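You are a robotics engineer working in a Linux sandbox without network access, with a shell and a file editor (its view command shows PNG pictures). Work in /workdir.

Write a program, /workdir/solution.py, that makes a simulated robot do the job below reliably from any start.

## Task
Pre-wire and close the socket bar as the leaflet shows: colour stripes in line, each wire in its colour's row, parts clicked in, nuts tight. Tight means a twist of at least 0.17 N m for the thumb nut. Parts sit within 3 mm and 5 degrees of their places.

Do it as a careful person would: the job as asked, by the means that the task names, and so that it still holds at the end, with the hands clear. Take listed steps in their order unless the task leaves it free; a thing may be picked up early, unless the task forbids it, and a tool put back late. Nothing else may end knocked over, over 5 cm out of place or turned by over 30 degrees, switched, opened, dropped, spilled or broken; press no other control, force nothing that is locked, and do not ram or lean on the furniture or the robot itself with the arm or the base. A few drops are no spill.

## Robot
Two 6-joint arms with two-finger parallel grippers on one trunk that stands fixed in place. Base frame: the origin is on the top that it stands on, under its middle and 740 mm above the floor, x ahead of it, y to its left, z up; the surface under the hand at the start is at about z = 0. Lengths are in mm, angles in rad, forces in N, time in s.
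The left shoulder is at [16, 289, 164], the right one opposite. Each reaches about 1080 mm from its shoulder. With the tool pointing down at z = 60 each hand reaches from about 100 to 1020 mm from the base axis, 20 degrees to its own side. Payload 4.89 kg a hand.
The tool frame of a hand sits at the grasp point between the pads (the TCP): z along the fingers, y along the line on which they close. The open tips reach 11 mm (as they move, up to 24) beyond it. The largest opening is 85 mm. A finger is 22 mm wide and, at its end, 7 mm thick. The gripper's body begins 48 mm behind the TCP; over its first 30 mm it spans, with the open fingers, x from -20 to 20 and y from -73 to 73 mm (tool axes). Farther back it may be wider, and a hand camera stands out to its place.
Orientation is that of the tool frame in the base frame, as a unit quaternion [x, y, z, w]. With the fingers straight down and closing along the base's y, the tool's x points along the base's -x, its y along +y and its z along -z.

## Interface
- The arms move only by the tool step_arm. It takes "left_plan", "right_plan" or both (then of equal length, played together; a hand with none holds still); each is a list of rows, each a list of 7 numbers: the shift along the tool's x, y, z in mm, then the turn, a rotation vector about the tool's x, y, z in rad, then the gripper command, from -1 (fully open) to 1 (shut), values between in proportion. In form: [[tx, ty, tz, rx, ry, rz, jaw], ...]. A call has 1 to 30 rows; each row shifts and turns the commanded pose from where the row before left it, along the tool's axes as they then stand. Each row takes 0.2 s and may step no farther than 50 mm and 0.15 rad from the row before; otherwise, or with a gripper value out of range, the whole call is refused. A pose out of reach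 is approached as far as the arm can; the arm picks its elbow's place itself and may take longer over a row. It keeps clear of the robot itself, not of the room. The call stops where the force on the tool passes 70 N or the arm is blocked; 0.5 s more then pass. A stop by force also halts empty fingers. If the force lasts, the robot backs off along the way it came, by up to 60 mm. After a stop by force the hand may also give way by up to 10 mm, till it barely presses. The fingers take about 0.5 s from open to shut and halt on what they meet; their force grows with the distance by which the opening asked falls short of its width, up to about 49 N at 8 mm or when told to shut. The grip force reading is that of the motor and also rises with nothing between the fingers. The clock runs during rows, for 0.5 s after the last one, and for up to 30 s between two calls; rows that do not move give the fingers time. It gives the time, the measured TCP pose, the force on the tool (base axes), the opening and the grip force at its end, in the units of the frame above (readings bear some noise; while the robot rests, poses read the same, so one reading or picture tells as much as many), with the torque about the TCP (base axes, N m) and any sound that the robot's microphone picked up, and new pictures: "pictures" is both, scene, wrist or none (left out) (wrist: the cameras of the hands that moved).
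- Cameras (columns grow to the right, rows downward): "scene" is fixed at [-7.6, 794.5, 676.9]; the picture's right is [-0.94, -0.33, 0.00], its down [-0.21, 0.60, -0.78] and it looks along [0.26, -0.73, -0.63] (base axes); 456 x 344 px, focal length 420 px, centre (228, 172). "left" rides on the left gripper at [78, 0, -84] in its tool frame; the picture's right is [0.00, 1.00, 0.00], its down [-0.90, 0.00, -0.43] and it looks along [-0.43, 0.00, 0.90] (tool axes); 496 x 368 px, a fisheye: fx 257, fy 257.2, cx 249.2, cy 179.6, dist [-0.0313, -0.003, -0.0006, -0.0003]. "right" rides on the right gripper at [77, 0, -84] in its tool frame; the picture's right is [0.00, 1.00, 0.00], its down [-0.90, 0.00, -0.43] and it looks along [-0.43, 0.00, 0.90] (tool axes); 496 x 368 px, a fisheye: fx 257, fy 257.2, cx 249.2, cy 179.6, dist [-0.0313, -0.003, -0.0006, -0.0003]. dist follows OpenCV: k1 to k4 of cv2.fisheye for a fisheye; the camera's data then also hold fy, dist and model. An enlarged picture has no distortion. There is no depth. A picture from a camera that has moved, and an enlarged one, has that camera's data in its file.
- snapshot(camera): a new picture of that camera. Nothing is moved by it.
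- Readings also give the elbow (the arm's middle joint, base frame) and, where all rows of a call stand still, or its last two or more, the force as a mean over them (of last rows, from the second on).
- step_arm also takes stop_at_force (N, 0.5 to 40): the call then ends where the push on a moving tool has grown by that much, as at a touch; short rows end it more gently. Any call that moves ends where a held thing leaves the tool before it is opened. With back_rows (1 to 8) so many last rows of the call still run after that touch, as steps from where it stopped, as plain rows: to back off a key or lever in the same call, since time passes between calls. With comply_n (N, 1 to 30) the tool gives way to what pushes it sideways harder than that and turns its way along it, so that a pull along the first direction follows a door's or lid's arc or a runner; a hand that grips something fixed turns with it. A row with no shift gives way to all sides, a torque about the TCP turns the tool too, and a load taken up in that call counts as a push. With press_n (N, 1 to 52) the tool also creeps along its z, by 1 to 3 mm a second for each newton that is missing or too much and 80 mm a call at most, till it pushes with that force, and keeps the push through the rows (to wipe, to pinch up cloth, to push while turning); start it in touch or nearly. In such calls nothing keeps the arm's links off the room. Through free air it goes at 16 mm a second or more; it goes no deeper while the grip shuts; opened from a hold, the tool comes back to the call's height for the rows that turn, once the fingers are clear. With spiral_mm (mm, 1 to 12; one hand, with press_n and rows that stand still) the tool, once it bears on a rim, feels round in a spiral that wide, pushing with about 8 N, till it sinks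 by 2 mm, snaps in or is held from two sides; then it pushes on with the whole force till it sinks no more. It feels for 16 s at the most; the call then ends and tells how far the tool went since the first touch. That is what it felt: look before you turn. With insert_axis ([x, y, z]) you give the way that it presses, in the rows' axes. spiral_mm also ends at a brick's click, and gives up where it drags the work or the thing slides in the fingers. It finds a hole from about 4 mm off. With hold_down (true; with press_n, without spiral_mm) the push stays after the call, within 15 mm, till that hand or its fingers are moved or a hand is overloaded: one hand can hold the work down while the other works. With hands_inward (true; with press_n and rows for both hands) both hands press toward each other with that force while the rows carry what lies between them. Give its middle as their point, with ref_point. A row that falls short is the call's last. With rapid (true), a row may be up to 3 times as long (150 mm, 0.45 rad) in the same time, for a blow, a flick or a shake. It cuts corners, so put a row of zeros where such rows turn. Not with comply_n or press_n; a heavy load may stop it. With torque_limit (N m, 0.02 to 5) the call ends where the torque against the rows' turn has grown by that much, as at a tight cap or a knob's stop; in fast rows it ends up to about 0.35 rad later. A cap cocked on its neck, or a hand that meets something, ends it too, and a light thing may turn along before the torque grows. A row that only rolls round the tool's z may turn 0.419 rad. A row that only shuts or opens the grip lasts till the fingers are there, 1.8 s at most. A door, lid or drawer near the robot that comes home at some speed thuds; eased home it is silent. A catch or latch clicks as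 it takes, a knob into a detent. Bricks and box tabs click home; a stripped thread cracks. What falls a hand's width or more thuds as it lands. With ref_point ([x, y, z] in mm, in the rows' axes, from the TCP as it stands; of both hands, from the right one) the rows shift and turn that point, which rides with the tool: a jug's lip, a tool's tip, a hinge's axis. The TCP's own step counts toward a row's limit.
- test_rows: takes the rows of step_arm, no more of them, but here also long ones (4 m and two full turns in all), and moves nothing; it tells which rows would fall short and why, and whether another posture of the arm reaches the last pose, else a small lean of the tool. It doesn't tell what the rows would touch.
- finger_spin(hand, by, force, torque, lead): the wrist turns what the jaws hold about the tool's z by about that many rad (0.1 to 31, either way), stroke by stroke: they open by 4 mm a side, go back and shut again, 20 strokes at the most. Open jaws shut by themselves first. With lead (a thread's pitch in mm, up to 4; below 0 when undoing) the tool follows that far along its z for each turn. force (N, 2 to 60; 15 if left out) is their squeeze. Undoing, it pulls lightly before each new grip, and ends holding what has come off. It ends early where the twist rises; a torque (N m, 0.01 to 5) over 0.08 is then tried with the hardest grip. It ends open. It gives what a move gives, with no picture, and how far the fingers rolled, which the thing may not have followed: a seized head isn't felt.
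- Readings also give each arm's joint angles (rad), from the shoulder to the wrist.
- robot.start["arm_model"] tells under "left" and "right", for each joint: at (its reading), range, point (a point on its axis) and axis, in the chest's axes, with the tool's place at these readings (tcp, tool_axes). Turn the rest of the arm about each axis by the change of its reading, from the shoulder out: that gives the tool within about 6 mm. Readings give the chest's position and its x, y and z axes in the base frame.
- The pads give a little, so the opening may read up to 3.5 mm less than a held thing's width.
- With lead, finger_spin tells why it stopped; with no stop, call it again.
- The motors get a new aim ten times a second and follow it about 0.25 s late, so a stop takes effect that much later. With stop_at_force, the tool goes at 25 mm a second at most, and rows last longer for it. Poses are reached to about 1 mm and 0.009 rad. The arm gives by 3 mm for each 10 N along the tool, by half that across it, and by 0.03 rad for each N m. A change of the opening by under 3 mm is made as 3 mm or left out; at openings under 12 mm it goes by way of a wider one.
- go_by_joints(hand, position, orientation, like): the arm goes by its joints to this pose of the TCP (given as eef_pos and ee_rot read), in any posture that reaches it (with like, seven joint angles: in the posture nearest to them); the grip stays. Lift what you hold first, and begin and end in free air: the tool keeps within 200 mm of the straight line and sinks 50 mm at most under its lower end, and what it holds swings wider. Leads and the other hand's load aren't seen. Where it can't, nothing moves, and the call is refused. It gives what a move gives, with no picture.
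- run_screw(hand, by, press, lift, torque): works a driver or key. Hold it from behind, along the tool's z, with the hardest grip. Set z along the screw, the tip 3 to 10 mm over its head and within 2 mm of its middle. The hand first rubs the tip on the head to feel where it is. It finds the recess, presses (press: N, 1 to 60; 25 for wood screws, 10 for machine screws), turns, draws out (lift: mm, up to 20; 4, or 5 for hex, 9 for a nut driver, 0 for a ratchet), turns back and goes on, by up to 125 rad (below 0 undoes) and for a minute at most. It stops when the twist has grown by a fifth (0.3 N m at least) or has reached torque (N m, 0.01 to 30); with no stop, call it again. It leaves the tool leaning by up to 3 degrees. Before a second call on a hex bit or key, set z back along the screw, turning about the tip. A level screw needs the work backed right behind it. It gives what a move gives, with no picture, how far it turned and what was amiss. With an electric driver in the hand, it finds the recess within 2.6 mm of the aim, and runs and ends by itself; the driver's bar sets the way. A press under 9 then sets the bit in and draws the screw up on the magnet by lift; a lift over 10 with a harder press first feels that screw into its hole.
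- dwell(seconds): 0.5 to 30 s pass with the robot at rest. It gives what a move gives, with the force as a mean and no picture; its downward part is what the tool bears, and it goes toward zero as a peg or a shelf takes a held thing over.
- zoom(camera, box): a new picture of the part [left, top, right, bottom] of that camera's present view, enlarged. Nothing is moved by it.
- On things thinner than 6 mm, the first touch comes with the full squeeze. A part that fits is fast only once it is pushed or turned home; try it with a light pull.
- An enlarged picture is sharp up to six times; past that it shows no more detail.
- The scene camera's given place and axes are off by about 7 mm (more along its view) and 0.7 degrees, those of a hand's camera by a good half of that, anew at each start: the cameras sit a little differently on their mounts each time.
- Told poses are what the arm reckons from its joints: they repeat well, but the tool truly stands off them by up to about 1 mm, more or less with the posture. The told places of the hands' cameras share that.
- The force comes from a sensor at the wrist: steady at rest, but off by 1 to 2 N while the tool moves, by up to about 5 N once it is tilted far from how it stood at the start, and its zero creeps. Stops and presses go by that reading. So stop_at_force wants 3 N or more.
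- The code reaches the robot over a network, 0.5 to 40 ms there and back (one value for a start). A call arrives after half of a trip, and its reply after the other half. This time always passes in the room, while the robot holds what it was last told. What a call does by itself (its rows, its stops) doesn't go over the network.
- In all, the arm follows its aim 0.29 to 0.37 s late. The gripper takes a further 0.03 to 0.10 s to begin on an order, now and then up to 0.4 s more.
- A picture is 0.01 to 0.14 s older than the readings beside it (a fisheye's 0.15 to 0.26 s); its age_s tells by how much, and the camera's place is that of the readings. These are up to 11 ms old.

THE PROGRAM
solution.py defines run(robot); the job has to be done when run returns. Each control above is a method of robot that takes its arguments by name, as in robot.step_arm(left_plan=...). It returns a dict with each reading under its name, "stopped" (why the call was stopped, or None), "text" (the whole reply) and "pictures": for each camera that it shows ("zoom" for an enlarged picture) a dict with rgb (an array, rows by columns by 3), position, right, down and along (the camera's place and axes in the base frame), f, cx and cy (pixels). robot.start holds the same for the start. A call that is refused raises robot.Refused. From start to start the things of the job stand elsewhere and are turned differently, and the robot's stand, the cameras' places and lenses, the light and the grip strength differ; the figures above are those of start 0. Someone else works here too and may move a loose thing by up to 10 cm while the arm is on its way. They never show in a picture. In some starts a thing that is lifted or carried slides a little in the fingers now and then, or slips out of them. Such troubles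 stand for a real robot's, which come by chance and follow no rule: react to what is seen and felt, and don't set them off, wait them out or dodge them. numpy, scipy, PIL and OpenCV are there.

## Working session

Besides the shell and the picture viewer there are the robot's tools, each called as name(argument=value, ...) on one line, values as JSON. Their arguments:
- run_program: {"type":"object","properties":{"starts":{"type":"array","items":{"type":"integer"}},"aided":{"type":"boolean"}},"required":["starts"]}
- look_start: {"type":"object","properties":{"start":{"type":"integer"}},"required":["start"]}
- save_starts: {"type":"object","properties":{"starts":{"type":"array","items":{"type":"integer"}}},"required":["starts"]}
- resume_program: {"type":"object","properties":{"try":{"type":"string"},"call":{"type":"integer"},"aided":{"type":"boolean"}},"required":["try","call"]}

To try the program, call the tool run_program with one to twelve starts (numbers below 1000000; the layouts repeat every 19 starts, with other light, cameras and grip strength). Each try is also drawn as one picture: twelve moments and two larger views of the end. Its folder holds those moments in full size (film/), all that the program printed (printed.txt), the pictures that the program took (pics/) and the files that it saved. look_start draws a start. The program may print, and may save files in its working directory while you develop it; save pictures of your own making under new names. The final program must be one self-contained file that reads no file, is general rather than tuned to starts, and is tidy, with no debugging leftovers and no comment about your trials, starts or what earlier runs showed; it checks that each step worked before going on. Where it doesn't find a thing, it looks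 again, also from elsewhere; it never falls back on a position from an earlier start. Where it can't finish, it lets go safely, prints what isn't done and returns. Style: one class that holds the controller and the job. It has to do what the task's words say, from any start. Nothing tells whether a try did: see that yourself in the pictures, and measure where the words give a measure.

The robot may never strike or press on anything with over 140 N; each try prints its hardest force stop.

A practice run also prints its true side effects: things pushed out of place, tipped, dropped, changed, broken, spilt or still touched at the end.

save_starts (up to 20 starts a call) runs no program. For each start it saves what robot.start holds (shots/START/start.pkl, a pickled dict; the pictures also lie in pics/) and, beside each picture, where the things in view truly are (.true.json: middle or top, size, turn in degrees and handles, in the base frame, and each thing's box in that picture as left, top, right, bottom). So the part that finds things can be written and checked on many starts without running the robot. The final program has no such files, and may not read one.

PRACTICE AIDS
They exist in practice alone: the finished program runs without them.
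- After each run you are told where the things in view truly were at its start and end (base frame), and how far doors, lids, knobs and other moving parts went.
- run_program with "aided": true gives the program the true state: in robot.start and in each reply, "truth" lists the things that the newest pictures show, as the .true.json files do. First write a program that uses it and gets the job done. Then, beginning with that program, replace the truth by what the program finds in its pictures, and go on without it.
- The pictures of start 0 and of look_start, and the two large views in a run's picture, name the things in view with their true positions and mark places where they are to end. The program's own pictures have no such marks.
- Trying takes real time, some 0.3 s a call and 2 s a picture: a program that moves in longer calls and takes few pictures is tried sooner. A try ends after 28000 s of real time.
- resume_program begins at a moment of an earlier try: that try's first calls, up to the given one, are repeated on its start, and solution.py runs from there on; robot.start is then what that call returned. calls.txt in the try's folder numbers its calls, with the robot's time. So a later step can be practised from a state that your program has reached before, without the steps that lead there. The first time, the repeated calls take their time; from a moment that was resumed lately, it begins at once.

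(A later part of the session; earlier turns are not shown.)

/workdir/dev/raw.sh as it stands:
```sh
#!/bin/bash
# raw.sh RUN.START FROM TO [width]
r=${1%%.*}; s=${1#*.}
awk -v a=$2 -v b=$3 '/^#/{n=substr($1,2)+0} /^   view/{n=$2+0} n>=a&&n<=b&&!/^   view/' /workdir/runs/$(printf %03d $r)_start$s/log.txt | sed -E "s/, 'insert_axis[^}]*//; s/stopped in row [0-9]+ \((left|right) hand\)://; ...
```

run_program(starts=[287,1020,1003,1004,1005,1116,1011,1072,115,1008,1071,1016])

```text
start 287: the program ran to its end; ended at 1333 s after 629 calls; force stops 0; side effects: none; picture: runs/070_start287/film.png
truly, at the start (base frame, mm): back cover middle [390.0, 40.0, 28.0], turned -89.0 degrees; switch module middle [257.0, 221.0, 21.0], turned 0.0 degrees; socket module middle [179.0, 34.0, 21.0], turned -161.0 degrees; socket module middle [184.0, 409.0, 19.0], turned 13.0 degrees; socket module middle [270.0, 342.0, 21.0], turned 55.0 degrees; green link wire middle [231.0, -182.0, 24.0], turned -90.0 degrees; green link wire middle [231.0, -236.0, 24.0], turned -90.0 degrees; green link wire middle [231.0, -290.0, 24.0], turned -90.0 degrees; blue link wire middle [276.0, -182.0, 24.0], turned -90.0 degrees; blue link wire middle [276.0, -236.0, 24.0], turned -90.0 degrees; blue link wire middle [276.0, -290.0, 24.0], turned -90.0 degrees; red link wire middle [186.0, -182.0, 24.0], turned -90.0 degrees; red link wire middle [186.0, -236.0, 24.0], turned -90.0 degrees; red link wire middle [186.0, -290.0, 24.0], turned -90.0 degrees; red tail wire middle [183.0, -330.0, 45.0], turned -90.0 degrees; green tail wire middle [228.0, -331.0, 45.0], turned -90.0 degrees
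truly, at the end (base frame, mm): back cover middle [251.0, 19.0, 41.0], turned -90.0 degrees; switch module middle [250.0, 92.0, 22.0], turned -90.0 degrees; socket module middle [251.0, -52.0, 22.0], turned -90.0 degrees; socket module middle [251.0, 44.0, 22.0], turned -90.0 degrees; socket module middle [251.0, -4.0, 22.0], turned -90.0 degrees; green link wire middle [251.0, -28.0, 41.0], turned -89.0 degrees; green link wire middle [251.0, 20.0, 41.0], turned -90.0 degrees; green link wire middle [250.0, 68.0, 41.0], turned -90.0 degrees; blue link wire middle [266.0, -28.0, 41.0], turned -89.0 degrees; blue link wire middle [266.0, 20.0, 41.0], turned -90.0 degrees; blue link wire middle [265.0, 68.0, 41.0], turned -90.0 degrees; blue tail wire middle [265.0, 104.0, 63.0], turned -44.0 degrees; cable bush middle [251.0, 103.0, 65.0], turned -89.0 degrees; thumb nut middle [250.0, 142.0, 69.0], turned 3.0 degrees; thumb nut middle [251.0, -102.0, 69.0], turned 158.0 degrees; socket bar frame middle [251.0, 20.0, 41.0], turned -90.0 degrees
The socket bar is assembled.

start 1020: the program ran to its end; ended at 1310 s after 600 calls; force stops 0; side effects: none; picture: runs/070_start1020/film.png
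truly, at the start (base frame, mm): back cover middle [413.0, 89.0, 28.0], turned 76.0 degrees; switch module middle [250.0, 440.0, 21.0], turned -88.0 degrees; socket module middle [210.0, 240.0, 21.0], turned 49.0 degrees; socket module middle [259.0, 512.0, 19.0], turned 52.0 degrees; socket module middle [352.0, 555.0, 13.0], turned 106.0 degrees; green link wire middle [280.0, -82.0, 24.0], turned -90.0 degrees; green link wire middle [280.0, -136.0, 24.0], turned -90.0 degrees; green link wire middle [280.0, -190.0, 24.0], turned -90.0 degrees; blue link wire middle [325.0, -82.0, 24.0], turned -90.0 degrees; blue link wire middle [325.0, -136.0, 24.0], turned -90.0 degrees; blue link wire middle [325.0, -190.0, 24.0], turned -90.0 degrees; red link wire middle [235.0, -82.0, 24.0], turned -90.0 degrees; red link wire middle [235.0, -136.0, 24.0], turned -90.0 degrees; red link wire middle [235.0, -190.0, 24.0], turned -90.0 degrees; red tail wire middle [233.0, -230.0, 45.0], turned -90.0 degrees; green tail wire middle [278.0, -230.0, 45.0], turned -90.0 degrees
truly, at the end (base frame, mm): back cover middle [300.0, 119.0, 41.0], turned -90.0 degrees; switch module middle [299.0, 191.0, 22.0], turned -89.0 degrees; socket module middle [300.0, 47.0, 22.0], turned -90.0 degrees; socket module middle [300.0, 95.0, 22.0], turned -90.0 degrees; socket module middle [300.0, 143.0, 22.0], turned -89.0 degrees; green link wire middle [300.0, 71.0, 41.0], turned -90.0 degrees; green link wire middle [300.0, 119.0, 41.0], turned -89.0 degrees; green link wire middle [300.0, 167.0, 41.0], turned -90.0 degrees; blue link wire middle [315.0, 72.0, 41.0], turned -89.0 degrees; blue link wire middle [315.0, 120.0, 41.0], turned -90.0 degrees; blue link wire middle [315.0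, 168.0, 41.0], turned -90.0 degrees; red link wire middle [285.0, 71.0, 41.0], turned -90.0 degrees; red link wire middle [285.0, 119.0, 41.0], turned -90.0 degrees; red link wire middle [285.0, 167.0, 41.0], turned -89.0 degrees; red tail wire middle [284.0, 203.0, 63.0], turned -90.0 degrees; green tail wire middle [299.0, 203.0, 63.0], turned -45.0 degrees
The socket bar is assembled.

start 1003: the program ran to its end; ended at 1444 s after 670 calls; force stops 0; side effects: none; picture: runs/070_start1003/film.png
truly, at the start (base frame, mm): back cover middle [440.0, -10.0, 28.0], turned -89.0 degrees; switch module middle [301.0, 209.0, 21.0], turned 165.0 degrees; socket module middle [234.0, 154.0, 21.0], turned 78.0 degrees; socket module middle [221.0, 364.0, 19.0], turned 137.0 degrees; socket module middle [322.0, 400.0, 13.0], turned 131.0 degrees; green link wire middle [280.0, -232.0, 24.0], turned -90.0 degrees; green link wire middle [280.0, -286.0, 24.0], turned -90.0 degrees; green link wire middle [280.0, -340.0, 24.0], turned -90.0 degrees; blue link wire middle [325.0, -232.0, 24.0], turned -90.0 degrees; blue link wire middle [325.0, -286.0, 24.0], turned -90.0 degrees; blue link wire middle [325.0, -340.0, 24.0], turned -90.0 degrees; red link wire middle [235.0, -232.0, 24.0], turned -90.0 degrees; red link wire middle [235.0, -286.0, 24.0], turned -90.0 degrees; red link wire middle [235.0, -340.0, 24.0], turned -90.0 degrees; red tail wire middle [233.0, -380.0, 45.0], turned -90.0 degrees; green tail wire middle [278.0, -380.0, 45.0], turned -90.0 degrees
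truly, at the end (base frame, mm): back cover middle [301.0, -31.0, 41.0], turned -90.0 degrees; switch module middle [301.0, 41.0, 22.0], turned -90.0 degrees; socket module middle [301.0, -103.0, 22.0], turned -90.0 degrees; socket module middle [301.0, -55.0, 22.0], turned -90.0 degrees; socket module middle [301.0, -7.0, 22.0], turned -90.0 degrees; green link wire middle [301.0, -79.0, 41.0], turned -90.0 degrees; green link wire middle [301.0, -31.0, 41.0], turned -90.0 degrees; green link wire middle [301.0, 17.0, 41.0], turned -90.0 degrees; blue link wire middle [316.0, -79.0, 41.0], turned -90.0 degrees; blue link wire middle [316.0, -31.0, 41.0], turned -90.0 degrees; blue link wire middle [316.0, 17.0, 41.0], turned -90.0 degrees; red link wire middle [286.0, -79.0, 41.0], turned -90.0 degrees; red link wire middle [286.0, -31.0, 41.0], turned -90.0 degrees; red link wire middle [286.0, 17.0, 41.0], turned -90.0 degrees; red tail wire middle [286.0, 53.0, 63.0], turned 52.0 degrees; green tail wire middle [301.0, 53.0, 63.0], turned -90.0 degrees
The socket bar is assembled.

start 1004: the program ran to its end; ended at 1315 s after 609 calls; force stops 0; side effects: none; picture: runs/070_start1004/film.png
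truly, at the start (base frame, mm): back cover middle [440.0, -10.0, 28.0], turned -89.0 degrees; switch module middle [216.0, 267.0, 21.0], turned -24.0 degrees; socket module middle [202.0, 133.0, 21.0], turned -83.0 degrees; socket module middle [343.0, 203.0, 21.0], turned -34.0 degrees; socket module middle [276.0, 378.0, 16.0], turned 22.0 degrees; green link wire middle [280.0, -232.0, 24.0], turned -90.0 degrees; green link wire middle [280.0, -286.0, 24.0], turned -90.0 degrees; green link wire middle [280.0, -340.0, 24.0], turned -90.0 degrees; blue link wire middle [325.0, -232.0, 24.0], turned -90.0 degrees; blue link wire middle [325.0, -286.0, 24.0], turned -90.0 degrees; blue link wire middle [325.0, -340.0, 24.0], turned -90.0 degrees; red link wire middle [235.0, -232.0, 24.0], turned -90.0 degrees; red link wire middle [235.0, -286.0, 24.0], turned -90.0 degrees; red link wire middle [235.0, -340.0, 24.0], turned -90.0 degrees; red tail wire middle [233.0, -380.0, 45.0], turned -90.0 degrees; green tail wire middle [278.0, -380.0, 45.0], turned -90.0 degrees
truly, at the end (base frame, mm): back cover middle [300.0, -31.0, 41.0], turned -90.0 degrees; switch module middle [299.0, 41.0, 22.0], turned -90.0 degrees; socket module middle [300.0, -103.0, 22.0], turned -90.0 degrees; socket module middle [300.0, -55.0, 22.0], turned -90.0 degrees; socket module middle [300.0, -7.0, 22.0], turned -90.0 degrees; green link wire middle [300.0, -79.0, 41.0], turned -90.0 degrees; green link wire middle [300.0, -31.0, 41.0], turned -90.0 degrees; green link wire middle [299.0, 17.0, 41.0], turned -90.0 degrees; blue link wire middle [315.0, -78.0, 41.0], turned -90.0 degrees; blue link wire middle [315.0, -30.0, 41.0], turned -91.0 degrees; blue link wire middle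 [314.0, 18.0, 41.0], turned -90.0 degrees; red link wire middle [285.0, -79.0, 41.0], turned -90.0 degrees; red link wire middle [285.0, -31.0, 41.0], turned -90.0 degrees; red link wire middle [284.0, 17.0, 41.0], turned -90.0 degrees; red tail wire middle [284.0, 53.0, 63.0], turned 45.0 degrees; green tail wire middle [299.0, 53.0, 63.0], turned -89.0 degrees
The socket bar is assembled.

start 1005: the program ran to its end; ended at 1316 s after 599 calls; force stops 0; side effects: none; picture: runs/070_start1005/film.png
truly, at the start (base frame, mm): back cover middle [440.0, 90.0, 28.0], turned -89.0 degrees; switch module middle [208.0, 401.0, 21.0], turned -127.0 degrees; socket module middle [251.0, 325.0, 21.0], turned 19.0 degrees; socket module middle [321.0, 402.0, 21.0], turned 78.0 degrees; socket module middle [340.0, 319.0, 21.0], turned -113.0 degrees; green link wire middle [280.0, -132.0, 24.0], turned -90.0 degrees; green link wire middle [280.0, -186.0, 24.0], turned -90.0 degrees; green link wire middle [280.0, -240.0, 24.0], turned -90.0 degrees; blue link wire middle [325.0, -132.0, 24.0], turned -90.0 degrees; blue link wire middle [325.0, -186.0, 24.0], turned -90.0 degrees; blue link wire middle [325.0, -240.0, 24.0], turned -90.0 degrees; red link wire middle [235.0, -132.0, 24.0], turned -90.0 degrees; red link wire middle [235.0, -186.0, 24.0], turned -90.0 degrees; red link wire middle [235.0, -240.0, 24.0], turned -90.0 degrees; red tail wire middle [233.0, -280.0, 45.0], turned -90.0 degrees; green tail wire middle [278.0, -280.0, 45.0], turned -90.0 degrees
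truly, at the end (base frame, mm): back cover middle [301.0, 71.0, 41.0], turned -90.0 degrees; socket module middle [301.0, 46.0, 22.0], turned -90.0 degrees; socket module middle [301.0, 94.0, 22.0], turned -90.0 degrees; socket module middle [301.0, -2.0, 22.0], turned -90.0 degrees; green link wire middle [301.0, 22.0, 41.0], turned -90.0 degrees; blue link wire middle [316.0, 22.0, 41.0], turned -91.0 degrees; blue link wire middle [316.0, 70.0, 41.0], turned -91.0 degrees; cable bush middle [301.0, 155.0, 65.0], turned -91.0 degrees; thumb nut middle [300.0, 192.0, 69.0], turned -121.0 degrees; thumb nut middle [301.0, -52.0, 69.0], turned -28.0 degrees; socket bar frame middle [301.0, 70.0, 41.0], turned -90.0 degrees; socket bar board middle [345.0, 70.0, 9.0], turned -90.0 degrees
The socket bar is assembled.

start 1116: the program ran to its end; ended at 1770 s after 800 calls; force stops 0; side effects: none; picture: runs/070_start1116/film.png
truly, at the start (base frame, mm): back cover middle [440.0, 90.0, 28.0], turned -89.0 degrees; switch module middle [284.0, 378.0, 21.0], turned 23.0 degrees; socket module middle [211.0, 395.0, 21.0], turned 16.0 degrees; socket module middle [357.0, 409.0, 21.0], turned -13.0 degrees; socket module middle [330.0, 265.0, 21.0], turned -111.0 degrees; green link wire middle [280.0, -132.0, 24.0], turned -90.0 degrees; green link wire middle [280.0, -186.0, 24.0], turned -90.0 degrees; green link wire middle [280.0, -240.0, 24.0], turned -90.0 degrees; blue link wire middle [325.0, -132.0, 24.0], turned -90.0 degrees; blue link wire middle [325.0, -186.0, 24.0], turned -90.0 degrees; blue link wire middle [325.0, -240.0, 24.0], turned -90.0 degrees; red link wire middle [235.0, -132.0, 24.0], turned -90.0 degrees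; red link wire middle [235.0, -186.0, 24.0], turned -90.0 degrees; red link wire middle [235.0, -240.0, 24.0], turned -90.0 degrees; red tail wire middle [233.0, -280.0, 45.0], turned -90.0 degrees; green tail wire middle [278.0, -280.0, 45.0], turned -90.0 degrees
truly, at the end (base frame, mm): back cover middle [300.0, 70.0, 41.0], turned -90.0 degrees; switch module middle [300.0, 141.0, 22.0], turned -90.0 degrees; socket module middle [300.0, 45.0, 22.0], turned -90.0 degrees; socket module middle [300.0, 93.0, 22.0], turned -90.0 degrees; socket module middle [300.0, -3.0, 22.0], turned -90.0 degrees; green link wire middle [300.0, 21.0, 41.0], turned -90.0 degrees; green link wire middle [300.0, 69.0, 41.0], turned -90.0 degrees; green link wire middle [300.0, 117.0, 41.0], turned -90.0 degrees; blue link wire middle [315.0, 21.0, 41.0], turned -89.0 degrees; blue link wire middle [315.0, 69.0, 41.0], turned -89.0 degrees; blue link wire middle [315.0, 117.0, 41.0], turned -89.0 degrees; red link wire middle [285.0, 21.0, 41.0], turned -89.0 degrees; red link wire middle [285.0, 69.0, 41.0], turned -89.0 degrees; red tail wire middle [285.0, 153.0, 63.0], turned -32.0 degrees; green tail wire middle [300.0, 153.0, 63.0], turned -45.0 degrees; blue tail wire middle [315.0, 153.0, 63.0], turned -91.0 degrees
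The socket bar is assembled.

start 1011: the program ran to its end; ended at 1331 s after 622 calls; force stops 0; side effects: none; picture: runs/070_start1011/film.png
truly, at the start (base frame, mm): back cover middle [440.0, 90.0, 28.0], turned -89.0 degrees; switch module middle [201.0, 374.0, 21.0], turned -86.0 degrees; socket module middle [261.0, 284.0, 21.0], turned -143.0 degrees; socket module middle [308.0, 434.0, 21.0], turned -45.0 degrees; socket module middle [336.0, 261.0, 21.0], turned 167.0 degrees; green link wire middle [280.0, -132.0, 24.0], turned -90.0 degrees; green link wire middle [280.0, -186.0, 24.0], turned -90.0 degrees; green link wire middle [280.0, -240.0, 24.0], turned -90.0 degrees; blue link wire middle [325.0, -132.0, 24.0], turned -90.0 degrees; blue link wire middle [325.0, -186.0, 24.0], turned -90.0 degrees; blue link wire middle [325.0, -240.0, 24.0], turned -90.0 degrees; red link wire middle [235.0, -132.0, 24.0], turned -90.0 degrees; red link wire middle [235.0, -186.0, 24.0], turned -90.0 degrees; red link wire middle [235.0, -240.0, 24.0], turned -90.0 degrees; blue tail wire middle [323.0, -280.0, 45.0], turned -90.0 degrees; cable bush middle [364.0, 192.0, 15.0], turned 4.0 degrees
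truly, at the end (base frame, mm): back cover middle [300.0, 70.0, 41.0], turned -90.0 degrees; switch module middle [299.0, 141.0, 22.0], turned -90.0 degrees; socket module middle [300.0, 45.0, 22.0], turned -90.0 degrees; socket module middle [300.0, 93.0, 22.0], turned -90.0 degrees; socket module middle [300.0, -3.0, 22.0], turned -90.0 degrees; green link wire middle [300.0, 21.0, 41.0], turned -89.0 degrees; green link wire middle [300.0, 69.0, 41.0], turned -89.0 degrees; green link wire middle [300.0, 117.0, 41.0], turned -90.0 degrees; blue link wire middle [315.0, 21.0, 41.0], turned -89.0 degrees; blue link wire middle [315.0, 69.0, 41.0], turned -89.0 degrees; blue link wire middle [315.0, 117.0, 41.0], turned -90.0 degrees; red link wire middle [285.0, 21.0, 41.0], turned -89.0 degrees; red link wire middle [285.0, 69.0, 41.0], turned -89.0 degrees; red link wire middle [285.0, 117.0, 41.0], turned -89.0 degrees; green tail wire middle [299.0, 153.0, 63.0], turned -45.0 degrees; blue tail wire middle [314.0, 153.0, 63.0], turned 14.0 degrees
The socket bar is assembled.

start 1072: the program ran to its end; ended at 1341 s after 627 calls; force stops 0; side effects: none; picture: runs/070_start1072/film.png
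truly, at the start (base frame, mm): back cover middle [377.0, -3.0, 28.0], turned -88.0 degrees; switch module middle [188.0, 287.0, 21.0], turned -105.0 degrees; socket module middle [169.0, 180.0, 21.0], turned -136.0 degrees; socket module middle [304.0, 363.0, 21.0], turned 90.0 degrees; socket module middle [224.0, 388.0, 21.0], turned 160.0 degrees; green link wire middle [230.0, -182.0, 24.0], turned -90.0 degrees; green link wire middle [230.0, -236.0, 24.0], turned -90.0 degrees; green link wire middle [230.0, -290.0, 24.0], turned -90.0 degrees; blue link wire middle [275.0, -182.0, 24.0], turned -90.0 degrees; blue link wire middle [275.0, -236.0, 24.0], turned -90.0 degrees; blue link wire middle [275.0, -290.0, 24.0], turned -90.0 degrees; red link wire middle [185.0, -182.0, 24.0], turned -90.0 degrees; red link wire middle [185.0, -236.0, 24.0], turned -90.0 degrees; red link wire middle [185.0, -290.0, 24.0], turned -90.0 degrees; red tail wire middle [183.0, -330.0, 45.0], turned -90.0 degrees; green tail wire middle [228.0, -330.0, 45.0], turned -90.0 degrees
truly, at the end (base frame, mm): back cover middle [251.0, 20.0, 41.0], turned -90.0 degrees; socket module middle [251.0, -3.0, 22.0], turned -89.0 degrees; socket module middle [250.0, 45.0, 22.0], turned -89.0 degrees; green link wire middle [251.0, -27.0, 41.0], turned -90.0 degrees; green link wire middle [250.0, 21.0, 41.0], turned -90.0 degrees; green link wire middle [250.0, 69.0, 41.0], turned -90.0 degrees; blue link wire middle [266.0, -27.0, 41.0], turned -90.0 degrees; blue link wire middle [265.0, 21.0, 41.0], turned -89.0 degrees; blue link wire middle [265.0, 69.0, 41.0], turned -89.0 degrees; green tail wire middle [250.0, 105.0, 63.0], turned -45.0 degrees; blue tail wire middle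 [265.0, 105.0, 63.0], turned -45.0 degrees; cable bush middle [251.0, 104.0, 65.0], turned 90.0 degrees; thumb nut middle [250.0, 143.0, 69.0], turned -180.0 degrees; thumb nut middle [251.0, -101.0, 69.0], turned -151.0 degrees; socket bar frame middle [250.0, 21.0, 41.0], turned -90.0 degrees
The socket bar is assembled.

start 115: the program ran to its end; ended at 1292 s after 607 calls; force stops 0; side effects: none; picture: runs/070_start115/film.png
truly, at the start (base frame, mm): back cover middle [440.0, -110.0, 28.0], turned -89.0 degrees; switch module middle [230.0, 13.0, 21.0], turned -180.0 degrees; socket module middle [248.0, 172.0, 21.0], turned -72.0 degrees; socket module middle [141.0, 270.0, 13.0], turned -42.0 degrees; socket module middle [346.0, 49.0, 21.0], turned -171.0 degrees; green link wire middle [280.0, -332.0, 24.0], turned -90.0 degrees; green link wire middle [280.0, -386.0, 24.0], turned -90.0 degrees; green link wire middle [280.0, -440.0, 24.0], turned -90.0 degrees; blue link wire middle [325.0, -332.0, 24.0], turned -90.0 degrees; blue link wire middle [325.0, -386.0, 24.0], turned -90.0 degrees; blue link wire middle [325.0, -440.0, 24.0], turned -90.0 degrees; red link wire middle [235.0, -332.0, 24.0], turned -90.0 degrees; red link wire middle [235.0, -386.0, 24.0], turned -90.0 degrees; red link wire middle [235.0, -440.0, 24.0], turned -90.0 degrees; red tail wire middle [233.0, -480.0, 45.0], turned -90.0 degrees; green tail wire middle [278.0, -480.0, 45.0], turned -90.0 degrees
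truly, at the end (base frame, mm): back cover middle [301.0, -131.0, 41.0], turned -90.0 degrees; switch module middle [300.0, -58.0, 22.0], turned -90.0 degrees; socket module middle [300.0, -154.0, 22.0], turned -89.0 degrees; socket module middle [300.0, -106.0, 22.0], turned -89.0 degrees; socket module middle [301.0, -202.0, 22.0], turned -90.0 degrees; green link wire middle [300.0, -178.0, 41.0], turned -90.0 degrees; green link wire middle [300.0, -130.0, 41.0], turned -90.0 degrees; green link wire middle [300.0, -82.0, 41.0], turned -90.0 degrees; blue link wire middle [315.0, -178.0, 41.0], turned -90.0 degrees; blue link wire middle [315.0, -130.0, 41.0], turned -90.0 degrees; blue link wire middle [315.0, -82.0, 41.0], turned -90.0 degrees; red link wire middle [285.0, -178.0, 41.0], turned -90.0 degrees; red link wire middle [285.0, -130.0, 41.0], turned -89.0 degrees; red link wire middle [285.0, -82.0, 41.0], turned -89.0 degrees; red tail wire middle [285.0, -46.0, 63.0], turned 47.0 degrees; green tail wire middle [300.0, -46.0, 63.0], turned -45.0 degrees
The socket bar is assembled.

start 1008: the program ran to its end; ended at 1333 s after 648 calls; force stops 0; side effects: none; picture: runs/070_start1008/film.png
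truly, at the start (base frame, mm): back cover middle [440.0, -110.0, 28.0], turned -89.0 degrees; switch module middle [230.0, 13.0, 21.0], turned -180.0 degrees; socket module middle [248.0, 172.0, 21.0], turned -72.0 degrees; socket module middle [141.0, 270.0, 13.0], turned -42.0 degrees; socket module middle [346.0, 49.0, 21.0], turned -171.0 degrees; green link wire middle [280.0, -332.0, 24.0], turned -90.0 degrees; green link wire middle [280.0, -386.0, 24.0], turned -90.0 degrees; green link wire middle [280.0, -440.0, 24.0], turned -90.0 degrees; blue link wire middle [325.0, -332.0, 24.0], turned -90.0 degrees; blue link wire middle [325.0, -386.0, 24.0], turned -90.0 degrees; blue link wire middle [325.0, -440.0, 24.0], turned -90.0 degrees; red link wire middle [235.0, -332.0, 24.0], turned -90.0 degrees; red link wire middle [235.0, -386.0, 24.0], turned -90.0 degrees; red link wire middle [235.0, -440.0, 24.0], turned -90.0 degrees; red tail wire middle [233.0, -480.0, 45.0], turned -90.0 degrees; green tail wire middle [278.0, -480.0, 45.0], turned -90.0 degrees
truly, at the end (base frame, mm): back cover middle [299.0, -130.0, 41.0], turned -90.0 degrees; switch module middle [299.0, -58.0, 22.0], turned -90.0 degrees; socket module middle [299.0, -154.0, 22.0], turned -90.0 degrees; socket module middle [299.0, -106.0, 22.0], turned -90.0 degrees; socket module middle [300.0, -202.0, 22.0], turned -90.0 degrees; green link wire middle [299.0, -178.0, 41.0], turned -91.0 degrees; green link wire middle [299.0, -130.0, 41.0], turned -91.0 degrees; green link wire middle [299.0, -82.0, 41.0], turned -90.0 degrees; blue link wire middle [314.0, -178.0, 41.0], turned -90.0 degrees; blue link wire middle [314.0, -130.0, 41.0], turned -90.0 degrees; blue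 link wire middle [314.0, -82.0, 41.0], turned -90.0 degrees; red link wire middle [284.0, -178.0, 41.0], turned -91.0 degrees; red link wire middle [284.0, -130.0, 41.0], turned -90.0 degrees; red link wire middle [284.0, -82.0, 41.0], turned -90.0 degrees; red tail wire middle [284.0, -46.0, 62.0], turned 49.0 degrees; green tail wire middle [299.0, -46.0, 62.0], turned -45.0 degrees
The socket bar is assembled.

start 1071: the program ran to its end; ended at 1383 s after 665 calls; force stops 0; side effects: none; picture: runs/070_start1071/film.png
truly, at the start (base frame, mm): back cover middle [440.0, -10.0, 28.0], turned -89.0 degrees; switch module middle [231.0, 238.0, 21.0], turned -121.0 degrees; socket module middle [234.0, 163.0, 21.0], turned 39.0 degrees; socket module middle [167.0, 372.0, 13.0], turned -167.0 degrees; socket module middle [334.0, 303.0, 21.0], turned 141.0 degrees; green link wire middle [280.0, -232.0, 24.0], turned -90.0 degrees; green link wire middle [280.0, -286.0, 24.0], turned -90.0 degrees; green link wire middle [280.0, -340.0, 24.0], turned -90.0 degrees; blue link wire middle [325.0, -232.0, 24.0], turned -90.0 degrees; blue link wire middle [325.0, -286.0, 24.0], turned -90.0 degrees; blue link wire middle [325.0, -340.0, 24.0], turned -90.0 degrees; red link wire middle [235.0, -232.0, 24.0], turned -90.0 degrees; red link wire middle [235.0, -286.0, 24.0], turned -90.0 degrees; red link wire middle [235.0, -340.0, 24.0], turned -90.0 degrees; red tail wire middle [233.0, -380.0, 45.0], turned -90.0 degrees; green tail wire middle [278.0, -380.0, 45.0], turned -90.0 degrees
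truly, at the end (base frame, mm): back cover middle [300.0, -31.0, 41.0], turned -90.0 degrees; switch module middle [300.0, 41.0, 22.0], turned -90.0 degrees; socket module middle [300.0, -103.0, 22.0], turned -90.0 degrees; socket module middle [300.0, -7.0, 22.0], turned -90.0 degrees; socket module middle [300.0, -55.0, 22.0], turned -90.0 degrees; green link wire middle [300.0, -79.0, 41.0], turned -90.0 degrees; green link wire middle [300.0, -31.0, 41.0], turned -90.0 degrees; green link wire middle [300.0, 17.0, 41.0], turned -90.0 degrees; blue link wire middle [315.0, -79.0, 41.0], turned -90.0 degrees; blue link wire middle [315.0, -31.0, 41.0], turned -90.0 degrees; blue link wire middle [315.0, 17.0, 41.0], turned -90.0 degrees; red link wire middle [285.0, -79.0, 41.0], turned -90.0 degrees; red link wire middle [285.0, -31.0, 41.0], turned -90.0 degrees; red link wire middle [285.0, 17.0, 41.0], turned -91.0 degrees; red tail wire middle [285.0, 53.0, 63.0], turned 46.0 degrees; green tail wire middle [300.0, 53.0, 63.0], turned -50.0 degrees
The socket bar is assembled.

start 1016: the program ran to its end; ended at 1407 s after 657 calls; force stops 0; side effects: none; picture: runs/070_start1016/film.png
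truly, at the start (base frame, mm): back cover middle [425.0, 113.0, 28.0], turned 86.0 degrees; switch module middle [309.0, 372.0, 21.0], turned 124.0 degrees; socket module middle [217.0, 262.0, 21.0], turned 48.0 degrees; socket module middle [343.0, 461.0, 19.0], turned -99.0 degrees; socket module middle [217.0, 434.0, 21.0], turned 98.0 degrees; green link wire middle [280.0, -132.0, 24.0], turned -90.0 degrees; green link wire middle [280.0, -186.0, 24.0], turned -90.0 degrees; green link wire middle [280.0, -240.0, 24.0], turned -90.0 degrees; blue link wire middle [325.0, -132.0, 24.0], turned -90.0 degrees; blue link wire middle [325.0, -186.0, 24.0], turned -90.0 degrees; blue link wire middle [325.0, -240.0, 24.0], turned -90.0 degrees; red link wire middle [235.0, -132.0, 24.0], turned -90.0 degrees; red link wire middle [235.0, -186.0, 24.0], turned -90.0 degrees; red link wire middle [235.0, -240.0, 24.0], turned -90.0 degrees; red tail wire middle [233.0, -280.0, 45.0], turned -90.0 degrees; green tail wire middle [278.0, -280.0, 45.0], turned -90.0 degrees
truly, at the end (base frame, mm): back cover middle [301.0, 71.0, 41.0], turned -90.0 degrees; switch module middle [301.0, 143.0, 22.0], turned -90.0 degrees; socket module middle [301.0, -1.0, 22.0], turned -90.0 degrees; socket module middle [301.0, 95.0, 22.0], turned -90.0 degrees; socket module middle [301.0, 47.0, 22.0], turned -90.0 degrees; green link wire middle [301.0, 23.0, 41.0], turned -89.0 degrees; green link wire middle [301.0, 71.0, 41.0], turned -90.0 degrees; green link wire middle [301.0, 119.0, 41.0], turned -90.0 degrees; blue link wire middle [316.0, 23.0, 41.0], turned -90.0 degrees; blue link wire middle [316.0, 71.0, 41.0], turned -90.0 degrees; blue link wire middle [316.0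, 119.0, 41.0], turned -90.0 degrees; red link wire middle [286.0, 23.0, 41.0], turned -90.0 degrees; red link wire middle [286.0, 71.0, 41.0], turned -90.0 degrees; red link wire middle [286.0, 119.0, 41.0], turned -90.0 degrees; red tail wire middle [286.0, 155.0, 63.0], turned -48.0 degrees; green tail wire middle [301.0, 155.0, 63.0], turned -45.0 degrees
The socket bar is assembled.
```

```bash
cd /workdir; grep -c pop runs/070*/log.txt | grep -v ":0"; grep -H Trying runs/070*/printed.txt | cut -c10-; python3 dev/an.py 70.1116 150 70; python3 dev/an.py 70.1008 150 30
```

```text
runs/070_start1116/log.txt:1
## 1116 layout 14
  spirals 8
  10/306 plan green link right last False cost 11.32 w 3.3 lean 0.01 0.0 roll 0 
  10/311 plan green link right last False cost 11.46 w 3.3 lean 0.04 0.0 roll 0 
  14/435 spiral [2.93 0.25 0.01] False [-0.03, 0.24, -0.01]
  14/443 entry [-1.04 -0.62] [-0.19 0.37 0.34]
  14/445 spiral [-0.2 -3.52 -7.65] False [-0.04, 0.06, 0.0]
  14/458 spiral [ -0.73 -0.01 -15.92] False [-0.05, 0.01, 0.0]
  14/468 #468 766s step l [276.8, 153.0, 61.3] y1.5 t0.7 F[0.9, -0.1, 1.3] o3.6 g35.8 {'press_n': 20, 'spiral_mm': 3, 'insert_axis': [0.021988965522757118, -0.
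  14/468 spiral [ -3.02 -0.96 -33.38] False [-0.02, 0.12, 0.0]
  14/469 RETRY the red tail does not go in
  14/481 strays [ 442.68 -191.64 10.07]
  14/490 examine red tail [ 477.53 -190.96 10.29] r[ -0.57 -89.82] yaw 0.60 misfit -0.0 share 0.87 from [ 442.68 -191.64 10.07]
  14/490 plan red tail right last False cost 16.94 w 3.3 lean 0.66 0.91 roll 0 
  14/497 floor [-0.13 -0.23 -1.6 ]
  14/501 held [ 0.04 0.2 -0.01] r[-0.19 -0.79] yaw 0.04 0.52
  14/528 spiral [ 1.36 -1.15 -0.98] False [0.21, -0.27, 0.02]
  14/541 spiral [ 1.56 -2.01 -1.59] False [0.32, -0.14, 0.02]
  14/554 spiral [ 1.39 -1.1 -2.58] False [0.03, -0.25, 0.0]
  14/567 spiral [ 2.65 0.86 -3.56] False [-0.03, 0.09, 0.0]
  14/571 RETRY the red tail does not go in
  14/581 strays [ 395.02 -187.17 10.06]
  14/590 examine red tail [ 358.04 -181.48 10.25] r[-126.8 -1.09] yaw -8.84 misfit -0.0 share 0.95 from [ 395.02 -187.17 10.06]
  14/590 plan red tail right last False cost 17.12 w 3.3 lean 0.91 0.66 roll 0 
  14/597 floor [-0.35 -0.03 -1.01]
  17/730 released 1.44 clicked False
  17/734 pressed -0.29 1
  17/735 #735 1343s step r [299.2, 153.2, 94.6] y56.7 t0.3 F[-0.5, 0.6, 0.3] o40.5 g0.1 stopped in row 1 (right hand): the held thing left the tool; the comman
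## 1008 layout 1
  spirals 3
  10/314 plan green link left last False cost 11.7 w 3.3 lean 0.03 0.0 roll 0 
  10/319 plan green link left last False cost 11.76 w 3.3 lean 0.04 0.0 roll 0 
  14/456 held [0.36 0.55 0.17] r[-0.02 1.1 ] yaw -0.02 0.67
  16/495 locate back cover [ 439.38 -109.77 50.96] r[0. 0.] yaw 91.17 0.08 d 0.08 misfit 1.4
  16/495 RETRY the back cover is not where it was
  16/500 strays
  17/578 released -0.5 clicked False
  17/582 pressed -0.96 1
  17/583 #583 910s step r [299.1, -47.7, 95.0] y57.0 t0.4 F[0.3, 0.0, -0.5] o40.5 g0.1 stopped in row 1 (right hand): the held thing left the tool; the command
```

```bash
cd /workdir && dev/raw.sh 70.1116 415 470 150
```

```text
#415 r [-57.7, -190.7, 350.7] y85.8 t0.3 F[0.2, 0.1, 0.1] o85.1 g0.0 
#416 l [292.7, 308.7, 350.4] y5.7 t0.2 F[0.6, -0.2, 0.3] o85.1 g0.0 
 plan red tail left last True cost 2.32 w 3.3 lean 0.07 0.0 roll 0 [ 3.54 3.54 68.82] [84. 15. 4.9] r[0. 0.] yaw 45.00
#420 l [233.8, -282.4, 165.0] y-119.3 t0.3 F[0.4, 0.4, 0.7] o14.4 g0.0 
 inspect red tail [ 235.23 -282.01 8.84] r[-4.08 3.27] yaw 90.08 0.99 d 0.12
 plan red tail left last True cost 1.01 w 3.3 lean 0.09 0.0 roll 0 [ 3.54 3.54 68.82] [84. 15. 4.9] r[0. 0.] yaw 45.00
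#424 l [227.5, -275.2, 131.6] y-44.7 t5.4 F[1.0, -0.4, 0.8] o14.4 g0.1 
 locate red tail [ 235.25 -281.99 8.85] r[-4.11 3.25] yaw 90.08 0.95 d 0.03 misfit 0.06
#426 l [227.0, -274.0, 107.2] y-44.6 t5.3 F[0.5, -0.1, 1.1] o14.4 g0.1 
#427 l [226.7, -274.8, 76.6] y-44.6 t5.3 F[0.4, -0.2, 0.4] o14.4 g0.1 sf10 
#428 l [226.8, -274.6, 76.6] y-44.7 t5.3 F[0.9, 0.4, 0.7] o3.6 g36.1 
#429 l [226.1, -273.3, 131.8] y-44.7 t5.0 F[0.5, -0.7, 0.1] o3.6 g36.0 
#430 l [281.5, 153.1, 128.5] y-0.3 t0.4 F[0.5, -0.1, 0.4] o3.6 g35.8 
 bar [ 0.13 -0.78 -0. ] r[0. 0.] yaw -0.07 0.94
 held [0.21 0.07 0.06] r[-0.16 0.76] yaw 0.00 1.0
#433 l [280.2, 153.7, 107.9] y-0.3 t0.8 F[0.5, 0.3, 0.4] o3.6 g35.9 
 entry [-0. -0.22] [-0.13 0.02 -0.14]
#434 l [280.5, 153.7, 101.9] y-0.3 t0.9 F[0.7, -0.1, 0.4] o3.6 g36.3 sf11 FSTOP
 lowered 7.41 off [ 0.43 -0.22]
#435 l [283.1, 154.0, 94.5] y-1.6 t0.6 F[-2.5, 0.0, 7.2] o3.6 g36.4 {'press_n': 20, 'spiral_mm': 3} went [2.6, 0.4, -0.8]
 spiral [2.93 0.25 0.01] False [-0.03, 0.24, -0.01]
#436 l [283.9, 154.0, 92.9] y-0.3 t1.2 F[0.3, -0.3, 14.8] o3.6 g36.2 
#437 l [283.8, 154.0, 92.8] y-0.5 t1.3 F[0.4, -0.2, 19.7] o3.6 g36.2 
#438 l [283.9, 154.2, 92.9] y1.0 t1.3 F[-0.2, -1.8, 1.0] o3.6 g36.2 
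#439 l [280.7, 153.9, 129.5] y1.1 t0.8 F[0.6, 0.0, 0.2] o3.6 g36.0 
#440 l [279.8, 154.3, 129.4] y0.0 t0.8 F[0.7, -0.2, 0.2] o3.6 g35.8 
 bar [ 0.12 0.91 -0. ] r[0. 0.] yaw -0.04 0.87
 held [ 0.01 -0.19 0. ] r[0.01 0.04] yaw 0.02 0.86
#443 l [278.4, 153.5, 108.1] y0.1 t0.6 F[0.7, -0.2, 0.6] o3.6 g36.4 
 entry [-1.04 -0.62] [-0.19 0.37 0.34]
#444 l [279.3, 153.3, 102.6] y0.1 t0.8 F[0.7, 0.1, 1.4] o3.6 g36.0 sf11 FSTOP
 lowered 8.25 off [ 0.13 -0.82]
#445 l [278.8, 150.4, 86.7] y0.1 t0.9 F[0.1, 0.1, 2.3] o3.6 g36.0 {'press_n': 20, 'spiral_mm': 3} SANK went [-0.5, -2.8, -15.8]
 spiral [-0.2 -3.52 -7.65] False [-0.04, 0.06, 0.0]
#446 l [278.2, 150.7, 87.8] y0.1 t1.0 F[0.5, -0.1, 0.7] o3.6 g35.9 
#447 l [278.1, 150.8, 86.7] y0.1 t0.9 F[0.3, -0.2, 3.8] o3.6 g36.1 
#448 l [278.1, 150.8, 86.7] y0.1 t1.0 F[0.8, -0.1, 1.2] o3.6 g36.0 
#449 l [278.5, 154.2, 129.1] y-0.5 t1.1 F[0.1, -0.2, 0.1] o3.6 g36.2 
#450 l [279.4, 153.6, 128.8] y0.1 t1.2 F[0.6, -0.3, 0.1] o3.6 g36.3 
 bar [ 0.22 -0.46 0. ] r[0. 0.] yaw -0.04 0.88
 held [0.05 0.18 0.01] r[0.16 0.1 ] yaw -0.02 0.69
#453 l [279.4, 154.3, 108.6] y-0.3 t0.7 F[0.6, -0.1, 1.0] o3.6 g36.3 
 entry [-0.2 0.35] [0.13 0.23 0. ]
#454 l [279.3, 154.4, 93.8] y-0.5 t1.2 F[0.9, -0.2, 0.8] o3.6 g36.3 sf11 
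 lowered -0.62 off [0.24 0.16]
#455 l [278.2, 154.9, 87.6] y-0.5 t1.2 F[0.5, -0.1, 1.1] o3.6 g36.2 
#456 l [278.4, 154.9, 86.8] y-0.3 t1.0 F[0.4, 0.5, 4.3] o3.6 g35.6 
#457 l [278.4, 154.9, 86.8] y-0.3 t1.2 F[0.8, 0.3, 1.0] o3.6 g36.5 
#458 l [278.6, 154.1, 78.5] y-0.5 t1.2 F[0.2, 0.4, 1.8] o3.6 g35.8 {'press_n': 20, 'spiral_mm': 3} SANK went [-0.1, -0.8, -8.3]
 spiral [ -0.73 -0.01 -15.92] False [-0.05, 0.01, 0.0]
#459 l [278.8, 153.7, 129.2] y-0.5 t1.3 F[0.6, -0.1, 0.1] o3.6 g35.8 
#460 l [278.8, 153.8, 129.2] y-0.5 t1.1 F[0.5, -0.1, -0.2] o3.6 g36.1 
 bar [-0.11 -0.57 -0. ] r[0. 0.] yaw -0.06 0.89
 held [0.06 0.12 0.01] r[0.06 0.19] yaw -0.01 0.6
#463 l [280.4, 154.1, 108.9] y-0.5 t0.9 F[0.1, 0.2, 0.7] o3.6 g36.2 
 entry [0.2 0.46] [ 0.27 0.31 -0.03]
#464 l [279.6, 154.5, 93.2] y-0.5 t1.3 F[0.6, 0.2, 0.5] o3.6 g35.7 sf11 
 lowered -1.48 off [-0.05 0.58]
#465 l [279.7, 154.5, 88.0] y-0.5 t1.3 F[0.5, 0.0, 0.5] o3.6 g35.9 
#466 l [278.7, 155.1, 85.9] y-0.5 t1.3 F[0.6, 0.2, 0.3] o3.6 g36.0 
#467 l [278.7, 155.1, 85.9] y-0.5 t1.3 F[0.7, 0.2, 0.3] o3.6 g36.7 
#468 l [276.8, 153.0, 61.3] y1.5 t0.7 F[0.9, -0.1, 1.3] o3.6 g35.8 {'press_n': 20, 'spiral_mm': 3} SANK went [-2.1, -2.0, -16.9] heard: pop
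 spiral [ -3.02 -0.96 -33.38] False [-0.02, 0.12, 0.0]
#469 l [279.5, 153.4, 130.5] y-0.1 t0.9 F[0.5, -0.1, 0.0] o3.6 g36.0 
 RETRY the red tail does not go in
#470 l [279.5, 153.4, 130.3] y-0.1 t0.9 F[0.6, 0.0, -0.1] o3.6 g36.1 
```

```bash
cd /workdir && grep -B1 "heard" runs/070_start1116/log.txt | grep "^#" | cut -c1-110 | sed -n 5,40p; dev/raw.sh 70.1116 522 545 130; cat dev/ws.py | head -30
```

```text
#171 274s step r [299.3, -2.6, 49.4] y89.8 t0.5 F[-4.9, -3.7, 24.6] o45.2 g41.5  
#172 275s step r [299.6, -2.5, 45.3] y89.8 t0.5 F[-4.2, -3.0, 22.3] o45.2 g40.8   heard: snap
#194 306s step r [284.9, 120.7, 65.6] y90.3 t0.3 F[0.6, -3.6, 15.1] o3.6 g36.5   heard: snap
#216 335s step r [284.7, 73.4, 66.0] y90.1 t0.4 F[-1.9, -1.6, 17.6] o3.6 g36.3   heard: snap
#238 363s step r [283.9, 25.0, 66.8] y90.2 t0.2 F[-0.4, -3.4, 17.7] o3.6 g36.8   heard: snap
#260 392s step r [314.9, 120.7, 65.9] y90.2 t0.4 F[-2.2, -2.3, 13.7] o3.6 g36.6   heard: snap
#281 420s step r [314.4, 73.1, 65.8] y89.9 t0.3 F[-0.8, -2.0, 6.9] o3.6 g36.5 {'stop_at_force': 11}  heard: sn
#303 448s step r [314.0, 25.1, 65.1] y90.0 t0.4 F[-1.8, -0.2, 17.8] o3.6 g36.8   heard: snap
#346 516s step r [299.7, 118.0, 61.4] y0.1 t0.3 F[-1.8, -1.5, 15.6] o27.6 g40.6   heard: snap
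#367 544s step r [299.7, 70.0, 65.2] y-0.7 t0.2 F[-1.8, -0.5, 5.4] o27.6 g40.9 {'stop_at_force': 11}  heard: s
#389 572s step r [299.9, 21.9, 65.4] y-0.5 t0.4 F[-2.7, -0.8, 16.4] o27.6 g40.8   heard: snap
#411 626s step r [299.8, 153.4, 95.3] y44.7 t0.6 F[-1.0, -0.7, 16.2] o3.6 g36.1   heard: snap
#467 752s step l [278.7, 155.1, 85.9] y-0.5 t1.3 F[0.7, 0.2, 0.3] o3.6 g36.7  
#468 766s step l [276.8, 153.0, 61.3] y1.5 t0.7 F[0.9, -0.1, 1.3] o3.6 g35.8 {'press_n': 20, 'spiral_mm': 3, '
#625 1162s step r [279.3, 152.9, 94.8] y-0.3 t0.9 F[-3.3, 1.4, 16.2] o3.6 g36.2   heard: snap
#648 1205s step r [308.0, 149.5, 94.5] y-0.3 t4.5 F[-0.3, 0.1, 0.3] o3.6 g36.0  
#649 1206s step r [307.3, 150.7, 95.0] y-0.2 t3.4 F[-0.5, 1.7, 1.0] o3.6 g35.5   heard: snap
#671 1254s step r [319.6, 153.0, 95.2] y-0.5 t0.5 F[-1.7, -1.6, 16.1] o3.6 g36.2   heard: snap
#733 1340s step r [299.4, 153.1, 95.0] y56.7 t0.5 F[-2.0, -2.4, 20.6] o40.9 g3.7  
#734 1342s step r [299.4, 153.2, 94.4] y56.7 t0.2 F[-4.4, -5.2, 29.6] o38.4 g9.5   heard: snap
 held [0.23 0.43 0.08] r[-0.04 0.71] yaw 0.05 0.98
#523 r [279.6, 153.2, 108.7] y179.5 t0.7 F[-0.2, 0.2, 0.5] o3.6 g36.3 
 entry [-0.19 -0.37] [-0.08 -0.13 -0.17]
#524 r [280.1, 153.6, 94.9] y-180.0 t0.7 F[0.0, 0.2, 2.7] o3.6 g36.0 sf11 
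 lowered -0.08 off [0.32 0.21]
#525 r [280.0, 153.7, 94.9] y180.0 t0.6 F[-1.4, -0.8, 13.3] o3.6 g36.1 
#526 r [280.3, 153.9, 94.8] y180.0 t0.6 F[-1.3, -1.3, 20.2] o3.6 g35.8 
#527 r [280.5, 153.9, 94.9] y-180.0 t0.7 F[0.2, 0.1, 0.7] o3.6 g35.8 
#528 r [281.3, 152.3, 94.0] y179.2 t0.8 F[3.1, 3.6, 6.3] o3.6 g35.7 {'press_n': 20, 'spiral_mm': 3} went [1.0, -1.9, -1.0]
 spiral [ 1.36 -1.15 -0.98] False [0.21, -0.27, 0.02]
#529 r [281.3, 151.9, 94.0] y-179.8 t1.0 F[1.8, 3.7, 15.3] o3.6 g36.1 
#530 r [280.8, 152.1, 93.9] y-179.8 t0.8 F[2.8, 2.1, 19.4] o3.6 g36.1 
#531 r [280.0, 151.5, 94.0] y-178.9 t0.7 F[2.2, 2.4, 2.0] o3.6 g35.9 
#532 r [278.6, 151.8, 128.9] y-179.3 t1.2 F[-0.4, 0.3, -0.7] o3.6 g36.1 
#533 r [280.2, 153.0, 128.9] y-179.7 t0.8 F[-0.6, 0.1, -0.5] o3.6 g35.6 
 bar [-0.49 1.24 -0. ] r[0. 0.] yaw 0.02 0.7
 held [-0.27 0.23 -0.06] r[-0.06 -0.79] yaw 0.03 1.0
#536 r [278.2, 153.4, 108.4] y179.5 t0.4 F[-0.1, 0.4, 0.5] o3.6 g36.5 
 entry [-0.74 0.14] [-0.2 0.24 -0.07]
#537 r [279.0, 153.5, 94.7] y179.7 t0.3 F[-0.3, -0.2, 0.4] o3.6 g35.8 sf11 
 lowered -0.19 off [0.34 0.25]
#538 r [278.6, 152.8, 94.1] y179.7 t0.3 F[-0.9, 0.4, 11.8] o3.6 g35.9 
#539 r [278.6, 152.9, 94.1] y179.7 t0.3 F[-0.9, 0.0, 16.4] o3.6 g36.4 
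#540 r [278.5, 152.5, 94.5] y179.7 t0.3 F[0.2, 0.1, -0.1] o3.6 g35.7 
#541 r [280.2, 151.0, 93.3] y179.4 t1.3 F[1.0, 5.6, 5.0] o3.6 g35.9 {'press_n': 20, 'spiral_mm': 3} went [1.6, -2.0, -0.8]
 spiral [ 1.56 -2.01 -1.59] False [0.32, -0.14, 0.02]
#542 r [279.9, 151.1, 93.3] y179.7 t1.3 F[1.0, 3.7, 13.9] o3.6 g35.5 
#543 r [279.8, 151.2, 93.3] y179.7 t1.4 F[0.2, 2.7, 18.9] o3.6 g36.1 
#544 r [279.3, 151.1, 93.1] y179.7 t1.6 F[0.8, 4.5, 3.4] o3.6 g36.2 
#545 r [277.8, 150.8, 128.1] y179.7 t0.5 F[0.0, 0.1, -0.5] o3.6 g35.3 
import sys,glob,re
short={'turned':'TURN','slipped':'DROP','rack':'norack','gripped':'nogrip','where it was':'gone','not go in':'noin','between':'empty','met some':'met','stopped':'armstop','home':'nothome'}
n=0
for f in sorted(sum((glob.glob(f'runs/{int(r):03d}_start*/log.txt') for r in sys.argv[1:]),[])):
    n+=1; steps={}; k=None
    for l in open(f):
        s=l.split()
        if not s: continue
        if s[0]=='=====': k=int(s[1]); steps[k]=[]
        elif k is None: continue
        elif s[0]=='plan': w=s[s.index('w')+1]
        elif s[0]=='locate': steps[k].append('f' if w=='3.3' else 'a')
        elif s[0]=='floor': steps[k][-1]='s'
        elif s[0]=='held':
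            v=re.findall(r'-?\d+\.\d*',l); 
            if abs(float(v[2]))>2.5 or abs(float(v[5]))>3 or abs(float(v[4]))>2: steps[k].append(f'h(z{float(v[2]):.0f},p{float(v[4]):.0f},t{float(v[5]):.0f})')
        elif s[0]=='setdown': steps[k].append('set%.0f'%float(s[1]))
        elif s[0]=='spiral': steps[k].append('sp')
        elif s[0]=='RETRY':
            t=[v for a,v in short.items() if a in l][0]
            if steps[k][-1:]!=[t]: steps[k].append(t)
        elif s[0]=='STOPPED': steps[k].append('FAILED')
    for k,e in steps.items():
        if 4<=k<=15 and any(x not in('a','f','sp') for x in e) or 4<=k<=12 and 'sp' in e: print(f[5:8],f.split('start')[1][:-8],k,*e[:22])
print(n,'runs')
```

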